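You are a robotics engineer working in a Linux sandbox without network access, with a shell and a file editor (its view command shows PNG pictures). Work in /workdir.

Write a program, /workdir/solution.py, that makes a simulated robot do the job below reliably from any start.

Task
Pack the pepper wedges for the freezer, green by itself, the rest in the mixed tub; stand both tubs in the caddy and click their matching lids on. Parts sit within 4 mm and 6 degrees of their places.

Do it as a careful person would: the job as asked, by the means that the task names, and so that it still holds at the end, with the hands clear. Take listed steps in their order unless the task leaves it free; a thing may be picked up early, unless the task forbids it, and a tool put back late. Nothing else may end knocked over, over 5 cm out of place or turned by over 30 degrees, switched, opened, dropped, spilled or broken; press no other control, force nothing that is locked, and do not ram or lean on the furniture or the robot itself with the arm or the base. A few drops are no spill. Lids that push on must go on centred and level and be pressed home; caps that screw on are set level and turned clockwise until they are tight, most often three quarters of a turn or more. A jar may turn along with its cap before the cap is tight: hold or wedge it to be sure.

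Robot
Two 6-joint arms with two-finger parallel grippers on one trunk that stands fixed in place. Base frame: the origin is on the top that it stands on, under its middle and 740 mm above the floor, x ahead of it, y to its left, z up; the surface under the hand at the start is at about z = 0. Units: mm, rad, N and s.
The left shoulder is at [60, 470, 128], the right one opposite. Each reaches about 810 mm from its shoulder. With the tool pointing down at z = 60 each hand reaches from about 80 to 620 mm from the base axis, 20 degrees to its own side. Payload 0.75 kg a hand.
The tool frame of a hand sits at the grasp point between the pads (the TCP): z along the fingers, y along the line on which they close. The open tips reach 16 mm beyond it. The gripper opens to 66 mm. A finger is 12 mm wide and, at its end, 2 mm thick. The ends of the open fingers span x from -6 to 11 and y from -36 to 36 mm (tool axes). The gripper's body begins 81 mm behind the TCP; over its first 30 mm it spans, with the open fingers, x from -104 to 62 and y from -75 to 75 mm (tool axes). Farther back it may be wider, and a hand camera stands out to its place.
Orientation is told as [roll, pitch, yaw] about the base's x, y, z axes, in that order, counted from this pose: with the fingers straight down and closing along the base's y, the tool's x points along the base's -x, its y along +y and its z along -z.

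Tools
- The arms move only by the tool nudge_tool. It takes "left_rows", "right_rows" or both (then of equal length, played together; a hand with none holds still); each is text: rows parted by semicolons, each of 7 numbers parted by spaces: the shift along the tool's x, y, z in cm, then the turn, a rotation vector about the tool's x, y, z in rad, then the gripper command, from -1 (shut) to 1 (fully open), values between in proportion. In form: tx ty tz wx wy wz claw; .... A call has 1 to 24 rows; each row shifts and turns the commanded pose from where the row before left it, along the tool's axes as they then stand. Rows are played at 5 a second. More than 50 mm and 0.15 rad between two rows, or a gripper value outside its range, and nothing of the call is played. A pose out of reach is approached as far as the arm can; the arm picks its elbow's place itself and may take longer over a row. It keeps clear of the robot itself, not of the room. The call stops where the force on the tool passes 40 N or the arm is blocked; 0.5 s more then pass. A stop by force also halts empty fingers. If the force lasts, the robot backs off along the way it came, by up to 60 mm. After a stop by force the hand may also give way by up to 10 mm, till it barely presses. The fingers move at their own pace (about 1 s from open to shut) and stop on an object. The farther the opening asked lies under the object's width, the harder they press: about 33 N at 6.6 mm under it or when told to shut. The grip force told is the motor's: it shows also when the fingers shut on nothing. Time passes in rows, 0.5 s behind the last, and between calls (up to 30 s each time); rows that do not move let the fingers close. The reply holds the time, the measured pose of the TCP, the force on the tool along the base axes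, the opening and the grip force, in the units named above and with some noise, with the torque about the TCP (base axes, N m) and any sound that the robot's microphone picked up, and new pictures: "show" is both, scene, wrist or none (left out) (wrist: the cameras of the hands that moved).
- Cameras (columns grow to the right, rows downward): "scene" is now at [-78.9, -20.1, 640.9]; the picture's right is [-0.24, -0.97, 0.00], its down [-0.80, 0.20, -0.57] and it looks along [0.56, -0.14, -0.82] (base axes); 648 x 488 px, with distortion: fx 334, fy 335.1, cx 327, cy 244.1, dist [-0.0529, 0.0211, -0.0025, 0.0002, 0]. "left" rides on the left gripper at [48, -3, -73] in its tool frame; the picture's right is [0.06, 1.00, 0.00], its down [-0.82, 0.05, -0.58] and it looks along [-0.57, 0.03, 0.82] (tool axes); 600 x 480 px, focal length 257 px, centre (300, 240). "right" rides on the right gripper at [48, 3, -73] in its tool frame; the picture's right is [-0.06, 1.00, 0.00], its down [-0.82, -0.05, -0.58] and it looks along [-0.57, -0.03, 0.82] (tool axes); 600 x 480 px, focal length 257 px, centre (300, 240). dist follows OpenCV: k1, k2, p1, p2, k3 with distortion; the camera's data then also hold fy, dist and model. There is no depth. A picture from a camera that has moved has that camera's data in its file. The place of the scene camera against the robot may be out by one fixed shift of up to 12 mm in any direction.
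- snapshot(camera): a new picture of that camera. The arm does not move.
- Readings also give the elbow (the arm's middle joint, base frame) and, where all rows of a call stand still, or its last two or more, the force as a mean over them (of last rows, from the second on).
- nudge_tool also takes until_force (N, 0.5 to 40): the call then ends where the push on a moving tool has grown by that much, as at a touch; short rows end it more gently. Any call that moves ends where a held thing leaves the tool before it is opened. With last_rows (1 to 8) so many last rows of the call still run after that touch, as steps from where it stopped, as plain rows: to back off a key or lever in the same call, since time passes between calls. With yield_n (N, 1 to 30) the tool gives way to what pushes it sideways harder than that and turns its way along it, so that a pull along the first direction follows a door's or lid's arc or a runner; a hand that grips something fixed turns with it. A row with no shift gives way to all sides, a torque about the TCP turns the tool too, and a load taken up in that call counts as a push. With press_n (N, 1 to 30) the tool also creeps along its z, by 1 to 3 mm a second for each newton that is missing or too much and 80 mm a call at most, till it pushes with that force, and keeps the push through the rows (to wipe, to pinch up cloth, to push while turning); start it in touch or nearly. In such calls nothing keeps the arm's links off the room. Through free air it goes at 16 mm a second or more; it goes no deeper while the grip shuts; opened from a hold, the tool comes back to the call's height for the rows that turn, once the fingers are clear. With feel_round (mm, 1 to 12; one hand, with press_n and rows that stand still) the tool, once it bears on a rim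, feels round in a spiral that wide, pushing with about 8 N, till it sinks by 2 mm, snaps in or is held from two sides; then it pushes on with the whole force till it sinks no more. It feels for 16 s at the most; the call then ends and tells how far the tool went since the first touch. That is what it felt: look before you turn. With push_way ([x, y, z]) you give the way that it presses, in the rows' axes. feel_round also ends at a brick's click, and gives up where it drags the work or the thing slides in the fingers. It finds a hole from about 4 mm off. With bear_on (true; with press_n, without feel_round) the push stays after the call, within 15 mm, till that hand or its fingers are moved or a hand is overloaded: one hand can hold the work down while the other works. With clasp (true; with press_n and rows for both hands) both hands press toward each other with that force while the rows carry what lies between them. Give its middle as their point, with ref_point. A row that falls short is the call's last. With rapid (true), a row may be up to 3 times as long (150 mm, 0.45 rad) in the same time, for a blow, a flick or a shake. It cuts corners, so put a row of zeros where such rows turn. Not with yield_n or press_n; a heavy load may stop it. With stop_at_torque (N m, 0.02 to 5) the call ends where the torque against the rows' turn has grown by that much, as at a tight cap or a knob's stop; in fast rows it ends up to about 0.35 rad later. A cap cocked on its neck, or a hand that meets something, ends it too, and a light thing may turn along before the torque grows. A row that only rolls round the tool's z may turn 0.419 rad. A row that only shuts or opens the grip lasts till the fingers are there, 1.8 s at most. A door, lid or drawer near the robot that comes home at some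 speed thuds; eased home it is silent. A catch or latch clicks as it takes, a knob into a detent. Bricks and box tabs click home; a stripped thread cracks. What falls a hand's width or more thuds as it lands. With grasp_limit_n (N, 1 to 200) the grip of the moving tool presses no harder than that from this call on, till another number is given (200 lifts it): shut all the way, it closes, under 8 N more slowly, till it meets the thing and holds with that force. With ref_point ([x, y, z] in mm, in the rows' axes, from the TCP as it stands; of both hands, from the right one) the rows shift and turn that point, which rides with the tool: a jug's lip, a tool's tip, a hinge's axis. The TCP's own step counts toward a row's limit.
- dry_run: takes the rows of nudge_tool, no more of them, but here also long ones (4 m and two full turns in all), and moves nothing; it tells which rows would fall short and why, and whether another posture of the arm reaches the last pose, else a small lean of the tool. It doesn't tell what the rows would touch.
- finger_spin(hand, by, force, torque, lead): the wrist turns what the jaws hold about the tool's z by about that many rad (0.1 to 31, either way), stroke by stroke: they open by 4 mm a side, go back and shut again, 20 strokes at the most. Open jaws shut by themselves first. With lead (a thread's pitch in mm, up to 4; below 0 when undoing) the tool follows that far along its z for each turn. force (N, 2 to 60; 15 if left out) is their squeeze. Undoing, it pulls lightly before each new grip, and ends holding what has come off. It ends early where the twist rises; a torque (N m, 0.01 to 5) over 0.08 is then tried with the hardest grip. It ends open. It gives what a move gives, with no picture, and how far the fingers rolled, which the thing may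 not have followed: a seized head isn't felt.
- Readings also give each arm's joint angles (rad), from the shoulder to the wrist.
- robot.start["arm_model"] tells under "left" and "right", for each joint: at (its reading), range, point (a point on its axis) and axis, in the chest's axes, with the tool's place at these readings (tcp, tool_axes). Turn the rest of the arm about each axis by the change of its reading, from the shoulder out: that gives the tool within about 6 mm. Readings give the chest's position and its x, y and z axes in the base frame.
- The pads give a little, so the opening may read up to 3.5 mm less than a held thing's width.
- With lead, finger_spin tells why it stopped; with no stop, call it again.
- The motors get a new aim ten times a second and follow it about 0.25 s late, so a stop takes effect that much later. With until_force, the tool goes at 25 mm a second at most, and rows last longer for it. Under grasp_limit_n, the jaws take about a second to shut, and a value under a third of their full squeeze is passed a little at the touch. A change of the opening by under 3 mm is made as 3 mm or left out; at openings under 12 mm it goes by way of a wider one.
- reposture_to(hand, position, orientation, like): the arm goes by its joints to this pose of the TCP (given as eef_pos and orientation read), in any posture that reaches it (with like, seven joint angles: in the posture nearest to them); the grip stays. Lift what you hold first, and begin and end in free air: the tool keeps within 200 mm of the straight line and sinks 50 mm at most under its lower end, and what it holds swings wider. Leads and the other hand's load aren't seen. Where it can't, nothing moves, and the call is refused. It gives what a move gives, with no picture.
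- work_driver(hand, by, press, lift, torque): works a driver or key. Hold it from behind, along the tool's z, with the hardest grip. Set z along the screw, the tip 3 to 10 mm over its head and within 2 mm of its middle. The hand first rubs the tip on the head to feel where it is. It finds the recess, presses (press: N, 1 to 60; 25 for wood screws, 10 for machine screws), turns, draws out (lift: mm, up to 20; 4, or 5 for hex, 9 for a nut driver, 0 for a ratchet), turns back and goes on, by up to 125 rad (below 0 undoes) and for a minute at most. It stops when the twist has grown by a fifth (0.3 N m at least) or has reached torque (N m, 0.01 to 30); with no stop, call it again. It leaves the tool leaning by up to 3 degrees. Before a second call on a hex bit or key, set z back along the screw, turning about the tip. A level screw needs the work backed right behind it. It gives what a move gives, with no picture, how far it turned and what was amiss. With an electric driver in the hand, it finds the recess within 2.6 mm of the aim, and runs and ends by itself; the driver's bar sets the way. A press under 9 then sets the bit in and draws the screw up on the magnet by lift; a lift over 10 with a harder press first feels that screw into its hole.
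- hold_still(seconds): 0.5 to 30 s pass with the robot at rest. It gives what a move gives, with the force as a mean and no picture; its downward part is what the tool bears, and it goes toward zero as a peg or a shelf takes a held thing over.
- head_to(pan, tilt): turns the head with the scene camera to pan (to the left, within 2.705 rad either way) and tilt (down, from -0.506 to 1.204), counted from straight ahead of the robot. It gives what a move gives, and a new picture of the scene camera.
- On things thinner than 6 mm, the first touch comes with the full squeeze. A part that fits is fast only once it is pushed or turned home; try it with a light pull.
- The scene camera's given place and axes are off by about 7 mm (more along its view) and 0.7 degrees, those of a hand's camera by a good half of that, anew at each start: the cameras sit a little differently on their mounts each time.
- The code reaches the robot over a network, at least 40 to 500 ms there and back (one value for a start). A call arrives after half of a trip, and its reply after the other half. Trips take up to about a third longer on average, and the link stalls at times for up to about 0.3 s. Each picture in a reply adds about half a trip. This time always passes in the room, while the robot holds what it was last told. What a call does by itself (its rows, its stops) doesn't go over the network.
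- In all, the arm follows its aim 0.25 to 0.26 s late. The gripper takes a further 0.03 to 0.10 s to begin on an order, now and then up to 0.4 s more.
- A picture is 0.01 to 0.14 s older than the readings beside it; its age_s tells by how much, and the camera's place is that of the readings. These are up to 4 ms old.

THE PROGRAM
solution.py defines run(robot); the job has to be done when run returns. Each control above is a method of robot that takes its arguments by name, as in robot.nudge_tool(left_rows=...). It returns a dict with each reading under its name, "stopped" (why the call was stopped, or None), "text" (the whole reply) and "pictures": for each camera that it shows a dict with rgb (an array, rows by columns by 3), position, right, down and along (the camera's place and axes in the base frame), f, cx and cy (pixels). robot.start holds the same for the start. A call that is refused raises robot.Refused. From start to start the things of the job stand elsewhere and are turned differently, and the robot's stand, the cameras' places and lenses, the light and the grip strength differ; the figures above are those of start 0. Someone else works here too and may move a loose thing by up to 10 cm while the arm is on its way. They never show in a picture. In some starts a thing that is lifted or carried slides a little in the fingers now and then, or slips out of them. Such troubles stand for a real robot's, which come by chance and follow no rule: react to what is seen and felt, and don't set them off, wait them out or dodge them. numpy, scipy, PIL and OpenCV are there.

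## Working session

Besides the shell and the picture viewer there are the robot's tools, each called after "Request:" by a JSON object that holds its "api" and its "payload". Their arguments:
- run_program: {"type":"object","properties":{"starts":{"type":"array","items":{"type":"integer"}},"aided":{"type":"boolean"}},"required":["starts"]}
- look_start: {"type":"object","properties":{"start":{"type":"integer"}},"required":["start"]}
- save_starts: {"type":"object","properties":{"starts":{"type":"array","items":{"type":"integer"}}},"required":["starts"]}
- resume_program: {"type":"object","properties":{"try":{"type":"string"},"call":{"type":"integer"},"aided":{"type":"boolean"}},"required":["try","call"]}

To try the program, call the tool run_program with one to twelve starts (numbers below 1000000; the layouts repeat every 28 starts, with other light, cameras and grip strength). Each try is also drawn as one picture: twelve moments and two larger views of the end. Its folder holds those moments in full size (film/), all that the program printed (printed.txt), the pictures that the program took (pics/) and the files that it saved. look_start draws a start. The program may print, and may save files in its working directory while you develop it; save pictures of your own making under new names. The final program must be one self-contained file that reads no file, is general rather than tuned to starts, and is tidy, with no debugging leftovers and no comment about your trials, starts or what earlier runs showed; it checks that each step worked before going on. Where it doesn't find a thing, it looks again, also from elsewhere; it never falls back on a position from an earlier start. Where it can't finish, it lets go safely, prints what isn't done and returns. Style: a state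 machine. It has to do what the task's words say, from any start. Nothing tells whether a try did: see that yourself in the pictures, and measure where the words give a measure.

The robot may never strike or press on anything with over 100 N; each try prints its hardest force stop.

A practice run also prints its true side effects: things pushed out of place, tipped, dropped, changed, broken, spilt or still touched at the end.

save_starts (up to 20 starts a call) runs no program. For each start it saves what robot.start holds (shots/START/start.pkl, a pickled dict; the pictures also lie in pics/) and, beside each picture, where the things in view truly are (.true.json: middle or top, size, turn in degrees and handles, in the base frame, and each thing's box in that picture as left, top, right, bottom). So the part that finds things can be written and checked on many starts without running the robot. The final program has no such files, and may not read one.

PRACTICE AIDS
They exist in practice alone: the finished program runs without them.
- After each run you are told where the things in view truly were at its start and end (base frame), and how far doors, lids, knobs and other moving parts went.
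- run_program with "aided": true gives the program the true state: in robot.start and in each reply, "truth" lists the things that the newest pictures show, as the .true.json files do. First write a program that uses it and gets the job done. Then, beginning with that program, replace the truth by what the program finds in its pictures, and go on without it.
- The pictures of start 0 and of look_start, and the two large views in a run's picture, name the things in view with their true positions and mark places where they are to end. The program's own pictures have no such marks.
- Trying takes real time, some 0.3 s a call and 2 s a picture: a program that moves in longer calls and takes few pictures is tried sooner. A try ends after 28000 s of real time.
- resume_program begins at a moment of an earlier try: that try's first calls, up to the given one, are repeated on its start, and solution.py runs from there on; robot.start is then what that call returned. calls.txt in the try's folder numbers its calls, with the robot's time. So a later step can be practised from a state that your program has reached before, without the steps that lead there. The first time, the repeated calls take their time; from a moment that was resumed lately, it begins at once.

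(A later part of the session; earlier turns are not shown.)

Request:
{"api": "run_program", "payload": {"starts": [11,12,16,19,25], "aided": true}}

```text
start 11: the program ran to its end; ended at 626 s after 327 calls; force stops 0; side effects: none; picture: runs/021_start11/film.png
truly, at the start (base frame, mm): freezer caddy middle [259.0, -90.0, 11.0], turned 170.0 degrees; green pepper tub middle [233.0, -309.0, 27.0], turned 77.0 degrees; mixed pepper tub middle [381.0, -278.0, 27.0], turned -102.0 degrees; green pepper wedge middle [166.0, 89.0, 8.0], turned 115.0 degrees; green pepper wedge middle [309.0, 193.0, 12.0], turned 123.0 degrees; green pepper wedge middle [447.0, 61.0, 18.0], turned -58.0 degrees; red pepper wedge middle [253.0, 188.0, 13.0], turned -116.0 degrees; orange pepper wedge middle [340.0, 96.0, 18.0], turned 166.0 degrees; yellow pepper wedge middle [354.0, 207.0, 12.0], turned -117.0 degrees; tub lid middle [487.0, -418.0, 13.0], turned 71.0 degrees; tub lid middle [304.0, -449.0, 13.0], turned -93.0 degrees; small white chopping board middle [342.0, 111.0, 5.0], turned -87.0 degrees; leaflet middle [582.0, -113.0, 133.0], turned -90.0 degrees; rice ball middle [393.0, 329.0, 23.0], turned 50.0 degrees; rice ball middle [323.0, 339.0, 23.0], turned -20.0 degrees; rice ball middle [253.0, 329.0, 23.0], turned -90.0 degrees
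truly, at the end (base frame, mm): freezer caddy middle [259.0, -89.0, 11.0], turned 169.0 degrees; green pepper tub middle [202.0, -80.0, 31.0], turned 107.0 degrees; mixed pepper tub middle [314.0, -100.0, 31.0], turned -72.0 degrees; green pepper wedge middle [209.0, -74.0, 23.0], turned -109.0 degrees; tub lid middle [202.0, -80.0, 65.0], turned 170.0 degrees; tub lid middle [314.0, -100.0, 65.0], turned 170.0 degrees; pepper roaster middle [308.0, 559.0, 16.0], turned -90.0 degrees; rice ball middle [323.0, 339.0, 23.0], turned -20.0 degrees; rice ball middle [253.0, 329.0, 23.0], turned -90.0 degrees; oblong plate middle [323.0, 334.0, 6.0], turned -90.0 degrees; rice ball middle [393.0, 329.0, 23.0], turned 50.0 degrees; leaflet middle [582.0, 539.0, 133.0], turned -90.0 degrees; cored yellow pepper middle [240.0, 776.0, 38.0], turned -84.0 degrees; cored green pepper middle [328.0, 776.0, 38.0], turned -78.0 degrees; cored red pepper middle [416.0, 775.0, 38.0], turned -90.0 degrees; bamboo chopping board middle [328.0, 821.0, 5.0], turned -90.0 degrees
[165 pick_wedge] Setback: the grasp keeps shifting
[327 withdraw] Done: both tubs are packed, in the caddy and shut.
calls 327 t 626.1 cpu 31 MB 161

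start 12: the program ran to its end; ended at 817 s after 420 calls; force stops 0; side effects: none; picture: runs/021_start12/film.png
truly, at the start (base frame, mm): freezer caddy middle [345.0, -120.0, 11.0], turned -8.0 degrees; green pepper tub middle [201.0, -307.0, 27.0], turned 89.0 degrees; mixed pepper tub middle [415.0, -268.0, 27.0], turned 84.0 degrees; green pepper wedge middle [193.0, 28.0, 23.0], turned -67.0 degrees; green pepper wedge middle [357.0, 220.0, 8.0], turned 173.0 degrees; green pepper wedge middle [322.0, 70.0, 18.0], turned 4.0 degrees; red pepper wedge middle [171.0, 122.0, 18.0], turned 107.0 degrees; orange pepper wedge middle [238.0, 8.0, 18.0], turned -125.0 degrees; yellow pepper wedge middle [495.0, 124.0, 8.0], turned 170.0 degrees; tub lid middle [445.0, -426.0, 13.0], turned 178.0 degrees; tub lid middle [242.0, -454.0, 13.0], turned -146.0 degrees; small white chopping board middle [262.0, 76.0, 5.0], turned -82.0 degrees; leaflet middle [582.0, -121.0, 133.0], turned -90.0 degrees; rice ball middle [393.0, 329.0, 23.0], turned 50.0 degrees; rice ball middle [323.0, 339.0, 23.0], turned -20.0 degrees; rice ball middle [253.0, 329.0, 23.0], turned -90.0 degrees
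truly, at the end (base frame, mm): freezer caddy middle [346.0, -123.0, 11.0], turned -10.0 degrees; green pepper tub middle [402.0, -134.0, 31.0], turned 73.0 degrees; mixed pepper tub middle [290.0, -115.0, 31.0], turned 117.0 degrees; green pepper wedge middle [419.0, -121.0, 21.0], turned 177.0 degrees; green pepper wedge middle [385.0, -148.0, 16.0], turned 36.0 degrees; green pepper wedge middle [405.0, -143.0, 18.0], turned 38.0 degrees; tub lid middle [402.0, -134.0, 65.0], turned 170.0 degrees; tub lid middle [290.0, -115.0, 65.0], turned 170.0 degrees; rice ball middle [323.0, 339.0, 23.0], turned -20.0 degrees; rice ball middle [253.0, 329.0, 23.0], turned -90.0 degrees; oblong plate middle [323.0, 334.0, 6.0], turned -90.0 degrees; rice ball middle [393.0, 329.0, 23.0], turned 50.0 degrees; leaflet middle [582.0, 539.0, 133.0], turned -90.0 degrees
[99 pick_wedge] Setback: the load has slipped out
[154 drop_wedge] Setback: the wedge does not show in the green tub
[190 pick_wedge] Setback: the left hand stopped in row 4 (left hand): the held thing left the tool; the commanded pose is now the measured one
[207 pick_wedge] Setback: the left hand stopped in row 4 (left hand): the held thing left the tool; the commanded pose is now the measured one
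[224 pick_wedge] Setback: the left hand stopped in row 5 (left hand): the held thing left the tool; the commanded pose is now the measured one
[241 pick_wedge] Setback: the left hand stopped in row 4 (left hand): the held thing left the tool; the commanded pose is now the measured one
[420 withdraw] Not done: only 2 wedges were seen into the green tub
calls 420 t 817.0 cpu 44 MB 164

start 16: the program ran to its end; ended at 611 s after 302 calls; force stops 0; side effects: none; picture: runs/021_start16/film.png
truly, at the start (base frame, mm): freezer caddy middle [274.0, -105.0, 11.0], turned -161.0 degrees; green pepper tub middle [275.0, -332.0, 27.0], turned -100.0 degrees; mixed pepper tub middle [401.0, -292.0, 27.0], turned -89.0 degrees; green pepper wedge middle [233.0, 29.0, 18.0], turned -176.0 degrees; green pepper wedge middle [280.0, 183.0, 13.0], turned -9.0 degrees; green pepper wedge middle [417.0, 39.0, 18.0], turned 5.0 degrees; red pepper wedge middle [301.0, 233.0, 8.0], turned 49.0 degrees; orange pepper wedge middle [356.0, 44.0, 18.0], turned 23.0 degrees; yellow pepper wedge middle [525.0, 174.0, 8.0], turned -168.0 degrees; tub lid middle [423.0, -432.0, 13.0], turned -129.0 degrees; tub lid middle [264.0, -476.0, 13.0], turned 106.0 degrees; small white chopping board middle [323.0, 89.0, 5.0], turned -85.0 degrees; leaflet middle [620.0, -120.0, 133.0], turned -87.0 degrees; rice ball middle [303.0, 329.0, 23.0], turned -90.0 degrees; rice ball middle [373.0, 339.0, 23.0], turned -20.0 degrees; rice ball middle [443.0, 329.0, 23.0], turned 50.0 degrees
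truly, at the end (base frame, mm): freezer caddy middle [275.0, -106.0, 11.0], turned -162.0 degrees; green pepper tub middle [330.0, -90.0, 31.0], turned -70.0 degrees; mixed pepper tub middle [221.0, -125.0, 31.0], turned -41.0 degrees; green pepper wedge middle [321.0, -109.0, 16.0], turned -116.0 degrees; green pepper wedge middle [346.0, -78.0, 21.0], turned 75.0 degrees; green pepper wedge middle [314.0, -77.0, 15.0], turned -6.0 degrees; red pepper wedge middle [217.0, -147.0, 16.0], turned 73.0 degrees; orange pepper wedge middle [224.0, -120.0, 24.0], turned -107.0 degrees; yellow pepper wedge middle [226.0, -110.0, 16.0], turned 76.0 degrees; tub lid middle [330.0, -90.0, 65.0], turned -162.0 degrees; tub lid middle [221.0, -125.0, 65.0], turned -162.0 degrees; pepper roaster middle [358.0, 559.0, 16.0], turned -90.0 degrees; rice ball middle [303.0, 329.0, 23.0], turned -90.0 degrees; rice ball middle [373.0, 339.0, 23.0], turned -20.0 degrees; oblong plate middle [373.0, 334.0, 6.0], turned -90.0 degrees; rice ball middle [443.0, 329.0, 23.0], turned 50.0 degrees
[302 withdraw] Done: both tubs are packed, in the caddy and shut.
calls 302 t 610.4 cpu 28 MB 161

start 19: the program ran to its end; ended at 808 s after 457 calls; force stops 35, the hardest at 60 N; side effects: none; picture: runs/021_start19/film.png
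truly, at the start (base frame, mm): freezer caddy middle [194.0, -165.0, 11.0], turned 3.0 degrees; green pepper tub middle [249.0, -336.0, 27.0], turned -100.0 degrees; mixed pepper tub middle [376.0, -303.0, 27.0], turned -86.0 degrees; green pepper wedge middle [231.0, 2.0, 11.0], turned -95.0 degrees; green pepper wedge middle [344.0, 226.0, 8.0], turned 43.0 degrees; green pepper wedge middle [325.0, -1.0, 11.0], turned 7.0 degrees; red pepper wedge middle [234.0, 95.0, 18.0], turned -28.0 degrees; orange pepper wedge middle [294.0, 57.0, 18.0], turned 112.0 degrees; yellow pepper wedge middle [488.0, 164.0, 8.0], turned -47.0 degrees; tub lid middle [475.0, -485.0, 13.0], turned 142.0 degrees; tub lid middle [240.0, -470.0, 13.0], turned -3.0 degrees; leaflet middle [544.0, -144.0, 133.0], turned -90.0 degrees; small white chopping board middle [266.0, 96.0, 5.0], turned -96.0 degrees; rice ball middle [253.0, 329.0, 23.0], turned -90.0 degrees; rice ball middle [323.0, 339.0, 23.0], turned -20.0 degrees; rice ball middle [393.0, 329.0, 23.0], turned 50.0 degrees
truly, at the end (base frame, mm): freezer caddy middle [194.0, -164.0, 11.0], turned 3.0 degrees; green pepper tub middle [250.0, -162.0, 31.0], turned -72.0 degrees; mixed pepper tub middle [218.0, -281.0, 27.0], turned 127.0 degrees; green pepper wedge middle [245.0, -178.0, 16.0], turned -123.0 degrees; green pepper wedge middle [256.0, -152.0, 23.0], turned -121.0 degrees; red pepper wedge middle [235.0, -266.0, 12.0], turned 46.0 degrees; orange pepper wedge middle [221.0, -298.0, 12.0], turned -53.0 degrees; yellow pepper wedge middle [207.0, -265.0, 13.0], turned 90.0 degrees; tub lid middle [250.0, -162.0, 65.0], turned -178.0 degrees; tub lid middle [218.0, -281.0, 61.0], turned -22.0 degrees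; pepper roaster middle [308.0, 559.0, 16.0], turned -90.0 degrees; rice ball middle [323.0, 339.0, 23.0], turned -20.0 degrees; rice ball middle [253.0, 329.0, 23.0], turned -90.0 degrees; oblong plate middle [323.0, 334.0, 6.0], turned -90.0 degrees; rice ball middle [393.0, 329.0, 23.0], turned 50.0 degrees; leaflet middle [582.0, 539.0, 133.0], turned -90.0 degrees
put_down] Setback: the right hand stopped in row 9 (right hand): the force on the tool passed its limit at 47 N (the readings are from after the stop); the commanded pose is now th
[429 put_down] Setback: the right hand stopped in row 9 (right hand): the force on the tool passed its limit at 47 N (the readings are from after the stop); the commanded pose is now th
[431 put_down] Setback: the right hand stopped in row 9 (right hand): the force on the tool passed its limit at 53 N (the readings are from after the stop); the commanded pose is now th
[433 put_down] Setback: the right hand stopped in row 9 (right hand): the force on the tool passed its limit at 55 N (the readings are from after the stop); the commanded pose is now th
[435 put_down] Setback: the right hand stopped in row 3 (right hand): the force on the tool passed its limit at 50 N (the readings are from after the stop); the commanded pose is now th
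[437 put_down] Setback: the right hand stopped in row 9 (right hand): the force on the tool passed its limit at 54 N (the readings are from after the stop); the commanded pose is now th
[439 put_down] Setback: the right hand stopped in row 9 (right hand): the force on the tool passed its limit at 53 N (the readings are from after the stop); the commanded pose is now th
[441 put_down] Setback: the right hand stopped in row 9 (right hand): the force on the tool passed its limit at 46 N (the readings are from after the stop); the commanded pose is now th
[443 put_down] Setback: the right hand stopped in row 9 (right hand): the force on the tool passed its limit at 54 N (the readings are from after the stop); the commanded pose is now th
[445 put_down] Setback: the right hand stopped in row 9 (right hand): the force on the tool passed its limit at 56 N (the readings are from after the stop); the commanded pose is now th
[447 put_down] Setback: the right hand stopped in row 9 (right hand): the force on the tool passed its limit at 58 N (the readings are from after the stop); the commanded pose is now th
[449 put_down] Setback: the right hand stopped in row 9 (right hand): the force on the tool passed its limit at 51 N (the readings are from after the stop); the commanded pose is now th
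[451 put_down] Setback: the right hand stopped in row 9 (right hand): the force on the tool passed its limit at 46 N (the readings are from after the stop); the commanded pose is now th
[457 withdraw] Not done: the mixed tub's lid is not on
calls 457 t 808.2 cpu 42 MB 164

start 25: the program ran to its end; ended at 551 s after 261 calls; force stops 0; side effects: none; picture: runs/021_start25/film.png
truly, at the start (base frame, mm): freezer caddy middle [385.0, -101.0, 11.0], turned -90.0 degrees; green pepper tub middle [247.0, -306.0, 27.0], turned 24.0 degrees; mixed pepper tub middle [409.0, -292.0, 27.0], turned -100.0 degrees; green pepper wedge middle [269.0, -30.0, 8.0], turned -67.0 degrees; green pepper wedge middle [309.0, 124.0, 18.0], turned 62.0 degrees; green pepper wedge middle [485.0, -20.0, 8.0], turned -54.0 degrees; red pepper wedge middle [208.0, 143.0, 18.0], turned 28.0 degrees; orange pepper wedge middle [250.0, 71.0, 18.0], turned 41.0 degrees; yellow pepper wedge middle [342.0, 74.0, 18.0], turned -22.0 degrees; tub lid middle [574.0, -447.0, 13.0], turned -120.0 degrees; tub lid middle [357.0, -464.0, 13.0], turned 86.0 degrees; small white chopping board middle [296.0, 133.0, 5.0], turned -102.0 degrees; rice ball middle [303.0, 329.0, 23.0], turned -90.0 degrees; rice ball middle [373.0, 339.0, 23.0], turned -20.0 degrees; rice ball middle [443.0, 329.0, 23.0], turned 50.0 degrees; oblong plate middle [373.0, 334.0, 6.0], turned -90.0 degrees
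truly, at the end (base frame, mm): freezer caddy middle [384.0, -102.0, 11.0], turned -91.0 degrees; green pepper tub middle [386.0, -46.0, 31.0], turned 19.0 degrees; mixed pepper tub middle [382.0, -161.0, 31.0], turned -87.0 degrees; green pepper wedge middle [368.0, -58.0, 16.0], turned -141.0 degrees; green pepper wedge middle [390.0, -42.0, 23.0], turned 36.0 degrees; green pepper wedge middle [397.0, -30.0, 16.0], turned -142.0 degrees; red pepper wedge middle [386.0, -157.0, 23.0], turned 41.0 degrees; orange pepper wedge middle [365.0, -175.0, 16.0], turned 37.0 degrees; yellow pepper wedge middle [394.0, -148.0, 16.0], turned -135.0 degrees; tub lid middle [386.0, -46.0, 65.0], turned 92.0 degrees; tub lid middle [382.0, -161.0, 65.0], turned 92.0 degrees; pepper roaster middle [358.0, 559.0, 16.0], turned -90.0 degrees; rice ball middle [303.0, 329.0, 23.0], turned -90.0 degrees; rice ball middle [373.0, 339.0, 23.0], turned -20.0 degrees; oblong plate middle [373.0, 334.0, 6.0], turned -90.0 degrees; rice ball middle [443.0, 329.0, 23.0], turned 50.0 degrees
[261 withdraw] Done: both tubs are packed, in the caddy and shut.
calls 261 t 550.2 cpu 23 MB 159
```

```bash
cd /workdir; grep -n -e '^Setback' runs/021_start19/trace.txt | cut -c1-130 | head -12; n=$(grep -n 'pick_tub' runs/021_start19/trace.txt | sed -n 2p | cut -d: -f1); sed -n "$n,+150p" runs/021_start19/trace.txt | grep -v '^   ! ' | cut -c1-150
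```

```text
34:Setback: the right hand has come down on something
77:Setback: the right hand has come down on something
94:Setback: the right hand stopped in row 3 (right hand): the held thing left the tool; the commanded pose is now the measured one
112:Setback: the right hand stopped in row 4 (right hand): the held thing left the tool; the commanded pose is now the measured on
135:Setback: the right hand has come down on something
161:Setback: the grasp keeps shifting
475:Setback: the mixed tub's lid is not where it was
493:Setback: the right hand stopped in row 12 (right hand): the force on the tool passed its limit at 46 N (the readings are from 
498:Setback: the right hand stopped in row 3 (right hand): the force on the tool passed its limit at 50 N (the readings are from a
505:Setback: the right hand stopped in row 3 (right hand): the force on the tool passed its limit at 53 N (the readings are from a
510:Setback: the right hand stopped in row 10 (right hand): the force on the tool passed its limit at 47 N (the readings are from 
515:Setback: the right hand stopped in row 3 (right hand): the force on the tool passed its limit at 50 N (the readings are from a
[292] t=530 pick_tub right 
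     293 to [ 193.3 -167.7  135. ] 2 miss [ 1.1 -1.8 -1.4] 0.3 lean 0 tw -0.0 F [-3.5, -9.8, -1.5]
     level tilt [-0.3 -1.4  0. ] rise -1.9 trust 5 merit 0.50
     sight caddy True [ 195.3 -164.5   -0.3] [1.3 0.5] merit 0.50 
     295 to [ 375.3 -309.1  125. ] 2 miss [ 2.6  2.2 -0.8] 0.5 lean 0 tw -0.0 F [-11.0, -4.5, -2.8]
     level tilt [-1.4  1.1  0. ] rise -0.1 trust 8 merit 0.58
     sight mixed tub True [ 374.9 -310.3   -0.2] [-0.1 -3.3] merit 0.58 
     297 to [ 385.8 -258.3   95.4] 2 miss [1.2 0.9 0.6] 0.5 lean 7 tw 2.3 F [-9.7, -8.0, -0.9]
     level tilt [-1.4  0.7  0. ] rise -3.7 trust 8 merit 0.49
     sight mixed tub True [ 372.8 -308.3    2.8] [-2.2 -1.3] merit 0.49 
     299 to [ 383.  -258.9   76.1] 1 miss [ 0.4 -1.1 -1.2] 0.1 lean 7 tw 2.3 F [2.4, 1.6, 5.6]
     300 to [ 382.4 -261.    57.7] 1 miss [-1.1  0.1 -0.1] 0.2 lean 7 tw 2.3 F [1.5, 0.6, 4.1]
     301 to [ 382.3 -261.5   53.7] 1 miss [-0.3 -0.8  0.2] 0.2 lean 7 tw 2.3 F [1.0, 1.5, 5.7]
     grip (0, 200) 3.0
     303 to [ 382.6 -263.5   83.5] 1 miss [0.  0.3 2.6] 0.4 lean 7 tw 2.3 F [0.2, 0.3, -8.5]
[303] t=549 set_tub right 
     305 to [ 174.2 -201.    88.5] 3 miss [-0.1  1.5 -0.6] 0.2 lean 7 tw -0.3 F [0.3, 2.0, 5.4]
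     load shift [-0.1  0.9 -3.2] [ 0.  -0.7  0.1]
     caddy refit (array([ 0. ,  0.6, -0.5]), '0.32')
     307 to [ 173.1 -200.7   82. ] 1 miss [0.4 0.3 0.2] 0.2 lean 7 tw -0.3 F [5.1, 8.8, 0.1]
     308 to [ 173.1 -200.7   61. ] 1 miss [-2.   0.3  0.9] 0.2 lean 7 tw -0.3 F [0.8, 1.4, 6.1]
     press (3, 1.4) None moved [ 0.3  0.5 -5.4] F [2.3, 1.7, 13.1]
     grip (10.7,) 10.8
     311 to [ 174.9 -203.9   96.2] 1 miss [-1.4 -0.4 -0.3] 0.6 lean 7 tw -0.3 F [-0.4, 0.9, -8.0]
     312 to [ 138.5 -168.8  125. ] 2 miss [ 2.2 -0.8 -0.1] 0.3 lean 2 tw 0.0 F [-2.9, -9.8, -3.6]
     sight mixed tub True [ 138.  -164.4    2.2] [2.  1.6] merit 0.73 
[313] t=568 survey right 
     314 to [ 280. -490.  260.] 2 miss [-0.4 -0.6  0.1] 0.5 lean 0 tw 0.1 F [-6.0, 1.3, -7.2]
     wedges [] leaflets [array([ 439.3, -146.8]), array([475.6, 527.7])]
[315] t=572 sight_lid right 
     316 to [ 475.7 -486.3   95. ] 2 miss [ 0.6  0.3 -0.9] 0.2 lean 0 tw -0.0 F [-12.6, -0.2, -0.9]
     level tilt [-0.4 -1.1  0. ] rise 2.4 trust 3 merit 0.93
     sight green tub's lid True [ 475.1 -487.    -0.9] [ 0.1 -2. ] merit 0.93 
[317] t=576 sight_tub right 
     319 to [ 255.5 -161.6  106.6] 4 miss [-0.9 -1.4 -0.1] 0.7 lean 0 tw -1.0 F [-5.6, -10.5, -2.3]
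     sight green tub True [ 253.3 -163.     2.4] [ 2.3 -1. ] merit 0.57 
[320] t=582 pick_lid right 
     321 to [ 477.6 -488.8   71.6] 5 miss [-2.8 -0.  -3.9] 0.6 lean 0 tw -0.6 F [-9.0, 0.9, 0.8]
     level tilt [-0.1 -0.8  0. ] rise 2.6 trust 5 merit 0.89
     sight green tub's lid True [ 474.6 -487.2   -0.6] [-0.4 -2.2] merit 0.89 
     323 to [ 477.  -489.    49.9] 1 miss [ 0.6 -0.4 -0.3] 0.1 lean 0 tw -0.6 F [2.4, -1.2, 5.0]
     324 to [ 477.  -489.    31.9] 1 miss [0.6 0.8 0.1] 0.2 lean 0 tw -0.6 F [2.6, -0.9, 5.6]
     325 to [ 477.  -489.    27.9] 1 miss [ 0.1  0.9 -0.4] 0.2 lean 0 tw -0.6 F [2.7, -0.1, 5.0]
     grip (0, 200) 11.9
     327 to [ 476.6 -488.8   56.9] 1 miss [1.3 0.  2.3] 0.3 lean 0 tw -0.6 F [-1.0, -0.2, -8.0]
[327] t=595 press_lid right 
     329 to [ 254.6 -163.   106.5] 4 miss [-2.4 -2.5 -1.2] 0.9 lean 1 tw -1.0 F [-6.1, -10.2, -3.0]
     load shift [-0.5  0.4 -0.6] [-0.2  0.5  0. ]
     331 to [ 256.  -162.4  101.4] 1 miss [-0.2  0.6  0.8] 0.4 lean 1 tw -0.9 F [-7.9, -9.6, -0.8]
     332 to [ 256.  -162.4   96.4] 1 miss [ 0.2 -0.4 -0.1] 0.1 lean 1 tw -0.9 F [-0.6, 1.7, 5.8]
     333 to [ 256.  -162.4   92.4] 1 miss [ 0.5  0.2 -1.6] 0.2 lean 1 tw -0.9 F [1.7, 2.0, 5.2]
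     334 to [ 256.  -162.4   87.4] 1 miss [ 0.3 -0.3 -0.9] 0.6 lean 1 tw -0.9 F [1.2, 0.3, 4.9]
     335 to [ 256.  -162.4   80.4] 1 miss [-0.2  0.2 -0.7] 0.1 lean 1 tw -0.9 F [1.0, 0.9, 5.4]
     press (5, 1) None moved [ 0.4  1.1 -2.9] F [1.8, 1.7, 12.3]
     press (15, 2) None moved [ 0.3  0.5 -0.3] F [1.6, 1.2, 18.6]
     press (28, 2) None moved [ 0.5  0.9 -1.2] F [1.7, -1.1, 31.9]
     press (1, 1) None moved [-1.9 -3.4  1. ] F [-4.2, -6.8, 2.9]
     grip (19.9,) 19.7
     341 to [ 255.4 -163.   116.1] 1 miss [-0.2  0.  -5.3] 1.1 lean 0 tw -0.9 F [0.1, -0.6, -8.1]
[341] t=621 check_lid right 
     342 to [ 254.6 -163.   136.5] 1 miss [-0.6  0.8 -0.6] 0.5 lean 1 tw -1.0 F [-0.2, -0.8, -7.1]
[343] t=622 survey right 
     344 to [ 280. -490.  260.] 2 miss [-0.1  4.6 -3.2] 0.7 lean 0 tw 0.1 F [-6.7, 0.6, -7.3]
     wedges [] leaflets [array([ 439.3, -146.8]), array([475.6, 527.6])]
[345] t=626 sight_lid right 
     346 to [ 238.7 -471.7   95. ] 2 miss [ 0.5 -0.9 -1.9] 0.3 lean 0 tw -0.0 F [-0.6, -1.7, 6.7]
     level tilt [-1.3 -0.7  0. ] rise 1.9 trust 3 merit 0.85
     sight mixed tub's lid True [ 239.2 -473.9   -0.9] [-0.8 -3.9] merit 0.85 
[347] t=628 sight_tub right 
     348 to [ 141.3 -164.6  106.9] 2 miss [ 2.7 -5.4 -2.3] 0.9 lean 8 tw -1.2 F [-2.5, -11.0, -2.3]
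     sight mixed tub True [ 139.2 -165.7    1.9] [ 2.2 -1.7] merit 0.82 
[349] t=631 pick_lid right 
     350 to [ 249.7 -473.8   71.4] 3 miss [-0.3  1.5 -3.1] 0.7 lean 8 tw 0.0 F [1.7, 0.7, 6.8]
     level tilt [-1.5 -0.9  0. ] rise 2.1 trust 2 merit 0.81
     sight mixed tub's lid True [ 240.1 -473.2   -0.7] [ 0.1 -3.2] merit 0.81 
     352 to [ 247.5 -473.6   49.7] 1 miss [-0.4 -0.5 -1.2] 0.5 lean 8 tw -0.0 F [1.7, 0.9, 5.9]
     353 to [ 245.  -473.4   31.9] 1 miss [-0.6  0.9 -0.1] 0.3 lean 8 tw -0.0 F [0.6, -0.3, 5.5]
     354 to [ 244.5 -473.4   28. ] 1 miss [ 0.   0.6 -0.3] 0.3 lean 8 tw -0.0 F [0.4, -0.8, 6.8]
     grip (0, 200) 11.9
     356 to [ 244.7 -472.7   57.4] 1 miss [-0.3 -0.5  0.5] 0.4 lean 8 tw -0.0 F [1.5, -1.8, -9.1]
[356] t=642 press_lid right 
     357 to [ 144.  -170.   104.6] 3 miss [-1.   0.1 -1.9] 0.6 lean 8 tw -1.2 F [1.5, 1.0, 5.8]
     load shift [ 0.1  0.7 -0.3] [0.8 0.2 0.1]
     359 to [ 143.7 -165.2   96.3] 1 miss [ 0.2 -0.2 -2.4] 0.6 lean 8 tw -1.2 F [0.2, 2.9, 4.9]
     360 to [ 143.7 -165.2   89.3] 1 miss [ 0.5 -0.1 -0.3] 0.3 lean 8 tw -1.2 F [0.9, 1.2, 4.8]
     361 to [ 143.7 -165.2   80.3] 1 miss [-0.3 -1.8 -1.4] 0.3 lean 8 tw -1.2 F [0.7, 3.2, 4.9]
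     press (5, 1) None moved [ 0.3  1.4 -1.7] F [1.3, 3.5, 13.1]
     press (15, 2) None moved [-0.2  0.6 -0.3] F [0.9, 0.6, 18.9]
     press (28, 2) None moved [-0.1  1.  -1.3] F [1.2, 1.0, 35.3]
     press (1, 1) None moved [-1.1 -4.8  1. ] F [-1.8, -7.4, 2.1]
     grip (19.9,) 19.7
     367 to [ 148.2 -169.   116.1] 1 miss [ 0.3  1.  -2.4] 0.6 lean 8 tw -1.1 F [-1.0, 0.7, -8.3]
[367] t=663 check_lid right 
     368 to [ 144.  -170.   134.6] 1 miss [-0.1  0.8 -0.6] 0.3 lean 8 tw -1.2 F [0.9, 0.4, -8.2]
Setback: the mixed tub's lid is not where it was
[369] t=664 recover right 
[369] t=664 survey right 
     370 to [ 280. -490.  260.] 2 miss [ 0.7  3.7 -2.5] 1.1 lean 0 tw 0.1 F [-6.6, 2.0, -5.9]
     wedges [] leaflets [array([ 439.3, -146.8]), array([475.6, 527.7])]
[371] t=668 sight_lid right 
     372 to [ 140.5 -173.3  140. ] 2 miss [ 0.2 -2.3 -3.2] 0.3 lean 1 tw 0.0 F [-1.8, -9.8, -2.2]
     sight mixed tub's lid True [ 137.7 -166.2   47.5] [1.7 1.8] merit 0.84 askew
[373] t=672 pick_lid right 
     374 to [ 146.9 -165.5  120. ] 2 miss [ 1.7 -0.8 -0.7] 0.5 lean 7 tw -1.2 F [-0.6, 1.5, 4.7]
     sight mixed tub's lid True [ 138.5 -169.8   48.7] [ 2.5 -1.8] merit 0.85 askew
     376 to [ 144.3 -173.    99.3] 1 miss [-0.3  0.3  2.6] 0.2 lean 7 tw -1.2 F [3.8, 11.6, 0.3]
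     377 to [ 142.3 -171.9   81.4] 1 miss [ 0.1  1.1 -0.3] 0.2 lean 7 tw -1.2 F [1.3, 1.5, 6.0]
     378 to [ 141.9 -171.6   77.4] 1 miss [ 0.3  0.4 -0.2] 0.2 lean 7 tw -1.2 F [1.4, 2.4, 5.3]
     grip (0, 200) 12.2
     380 to [ 141.9 -171.5  106.8] 1 miss [ 0.1 -0.8  0.8] 0.3 lean 7 tw -1.2 F [0.4, 1.3, -8.4]
[380] t=684 put_down right 
Setback: the right hand stopped in row 12 (right hand): the force on the tool passed its limit at 46 N (the readings are from after the stop); the com
[381] t=687 recover right 
     grip (0,) 11.9
[382] t=688 put_down right 
Setback: the right hand stopped in row 3 (right hand): the force on the tool passed its limit at 50 N (the readings are from after the stop); the comm
[383] t=689 recover right 
     grip (0,) 11.9
[384] t=690 put_down right 
     385 to [ 214.2 -281.    63.1] 2 miss [-2.   4.8  9.6] 1.6 lean 8 tw -1.0 F [-17.8, -13.0, 31.0]
     load shift [ 0.2 -0.8  1. ] [-1.3  0.9  0.2]
Setback: the right hand stopped in row 3 (right hand): the force on the tool passed its limit at 53 N (the readings are from after the stop); the comm
[387] t=692 recover right 
     grip (0,) 12.2
[388] t=693 put_down right 
Setback: the right hand stopped in row 10 (right hand): the force on the tool passed its limit at 47 N (the readings are from after the stop); the com
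[389] t=696 recover right 
     grip (0,) 11.9
[390] t=697 put_down right 
Setback: the right hand stopped in row 3 (right hand): the force on the tool passed its limit at 50 N (the readings are from after the stop); the comm
[391] t=698 recover right 
     grip (0,) 12.2
[392] t=699 put_down right 
Setback: the right hand stopped in row 3 (right hand): the force on the tool passed its limit at 47 N (the readings are from after the stop); the comm
[393] t=700 recover right 
     grip (0,) 12.2
[394] t=701 put_down right 
Setback: the right hand stopped in row 3 (right hand): the force on the tool passed its limit at 43 N (the readings are from after the stop); the comm
[395] t=702 recover right 
     grip (0,) 12.2
[396] t=703 put_down right 
```

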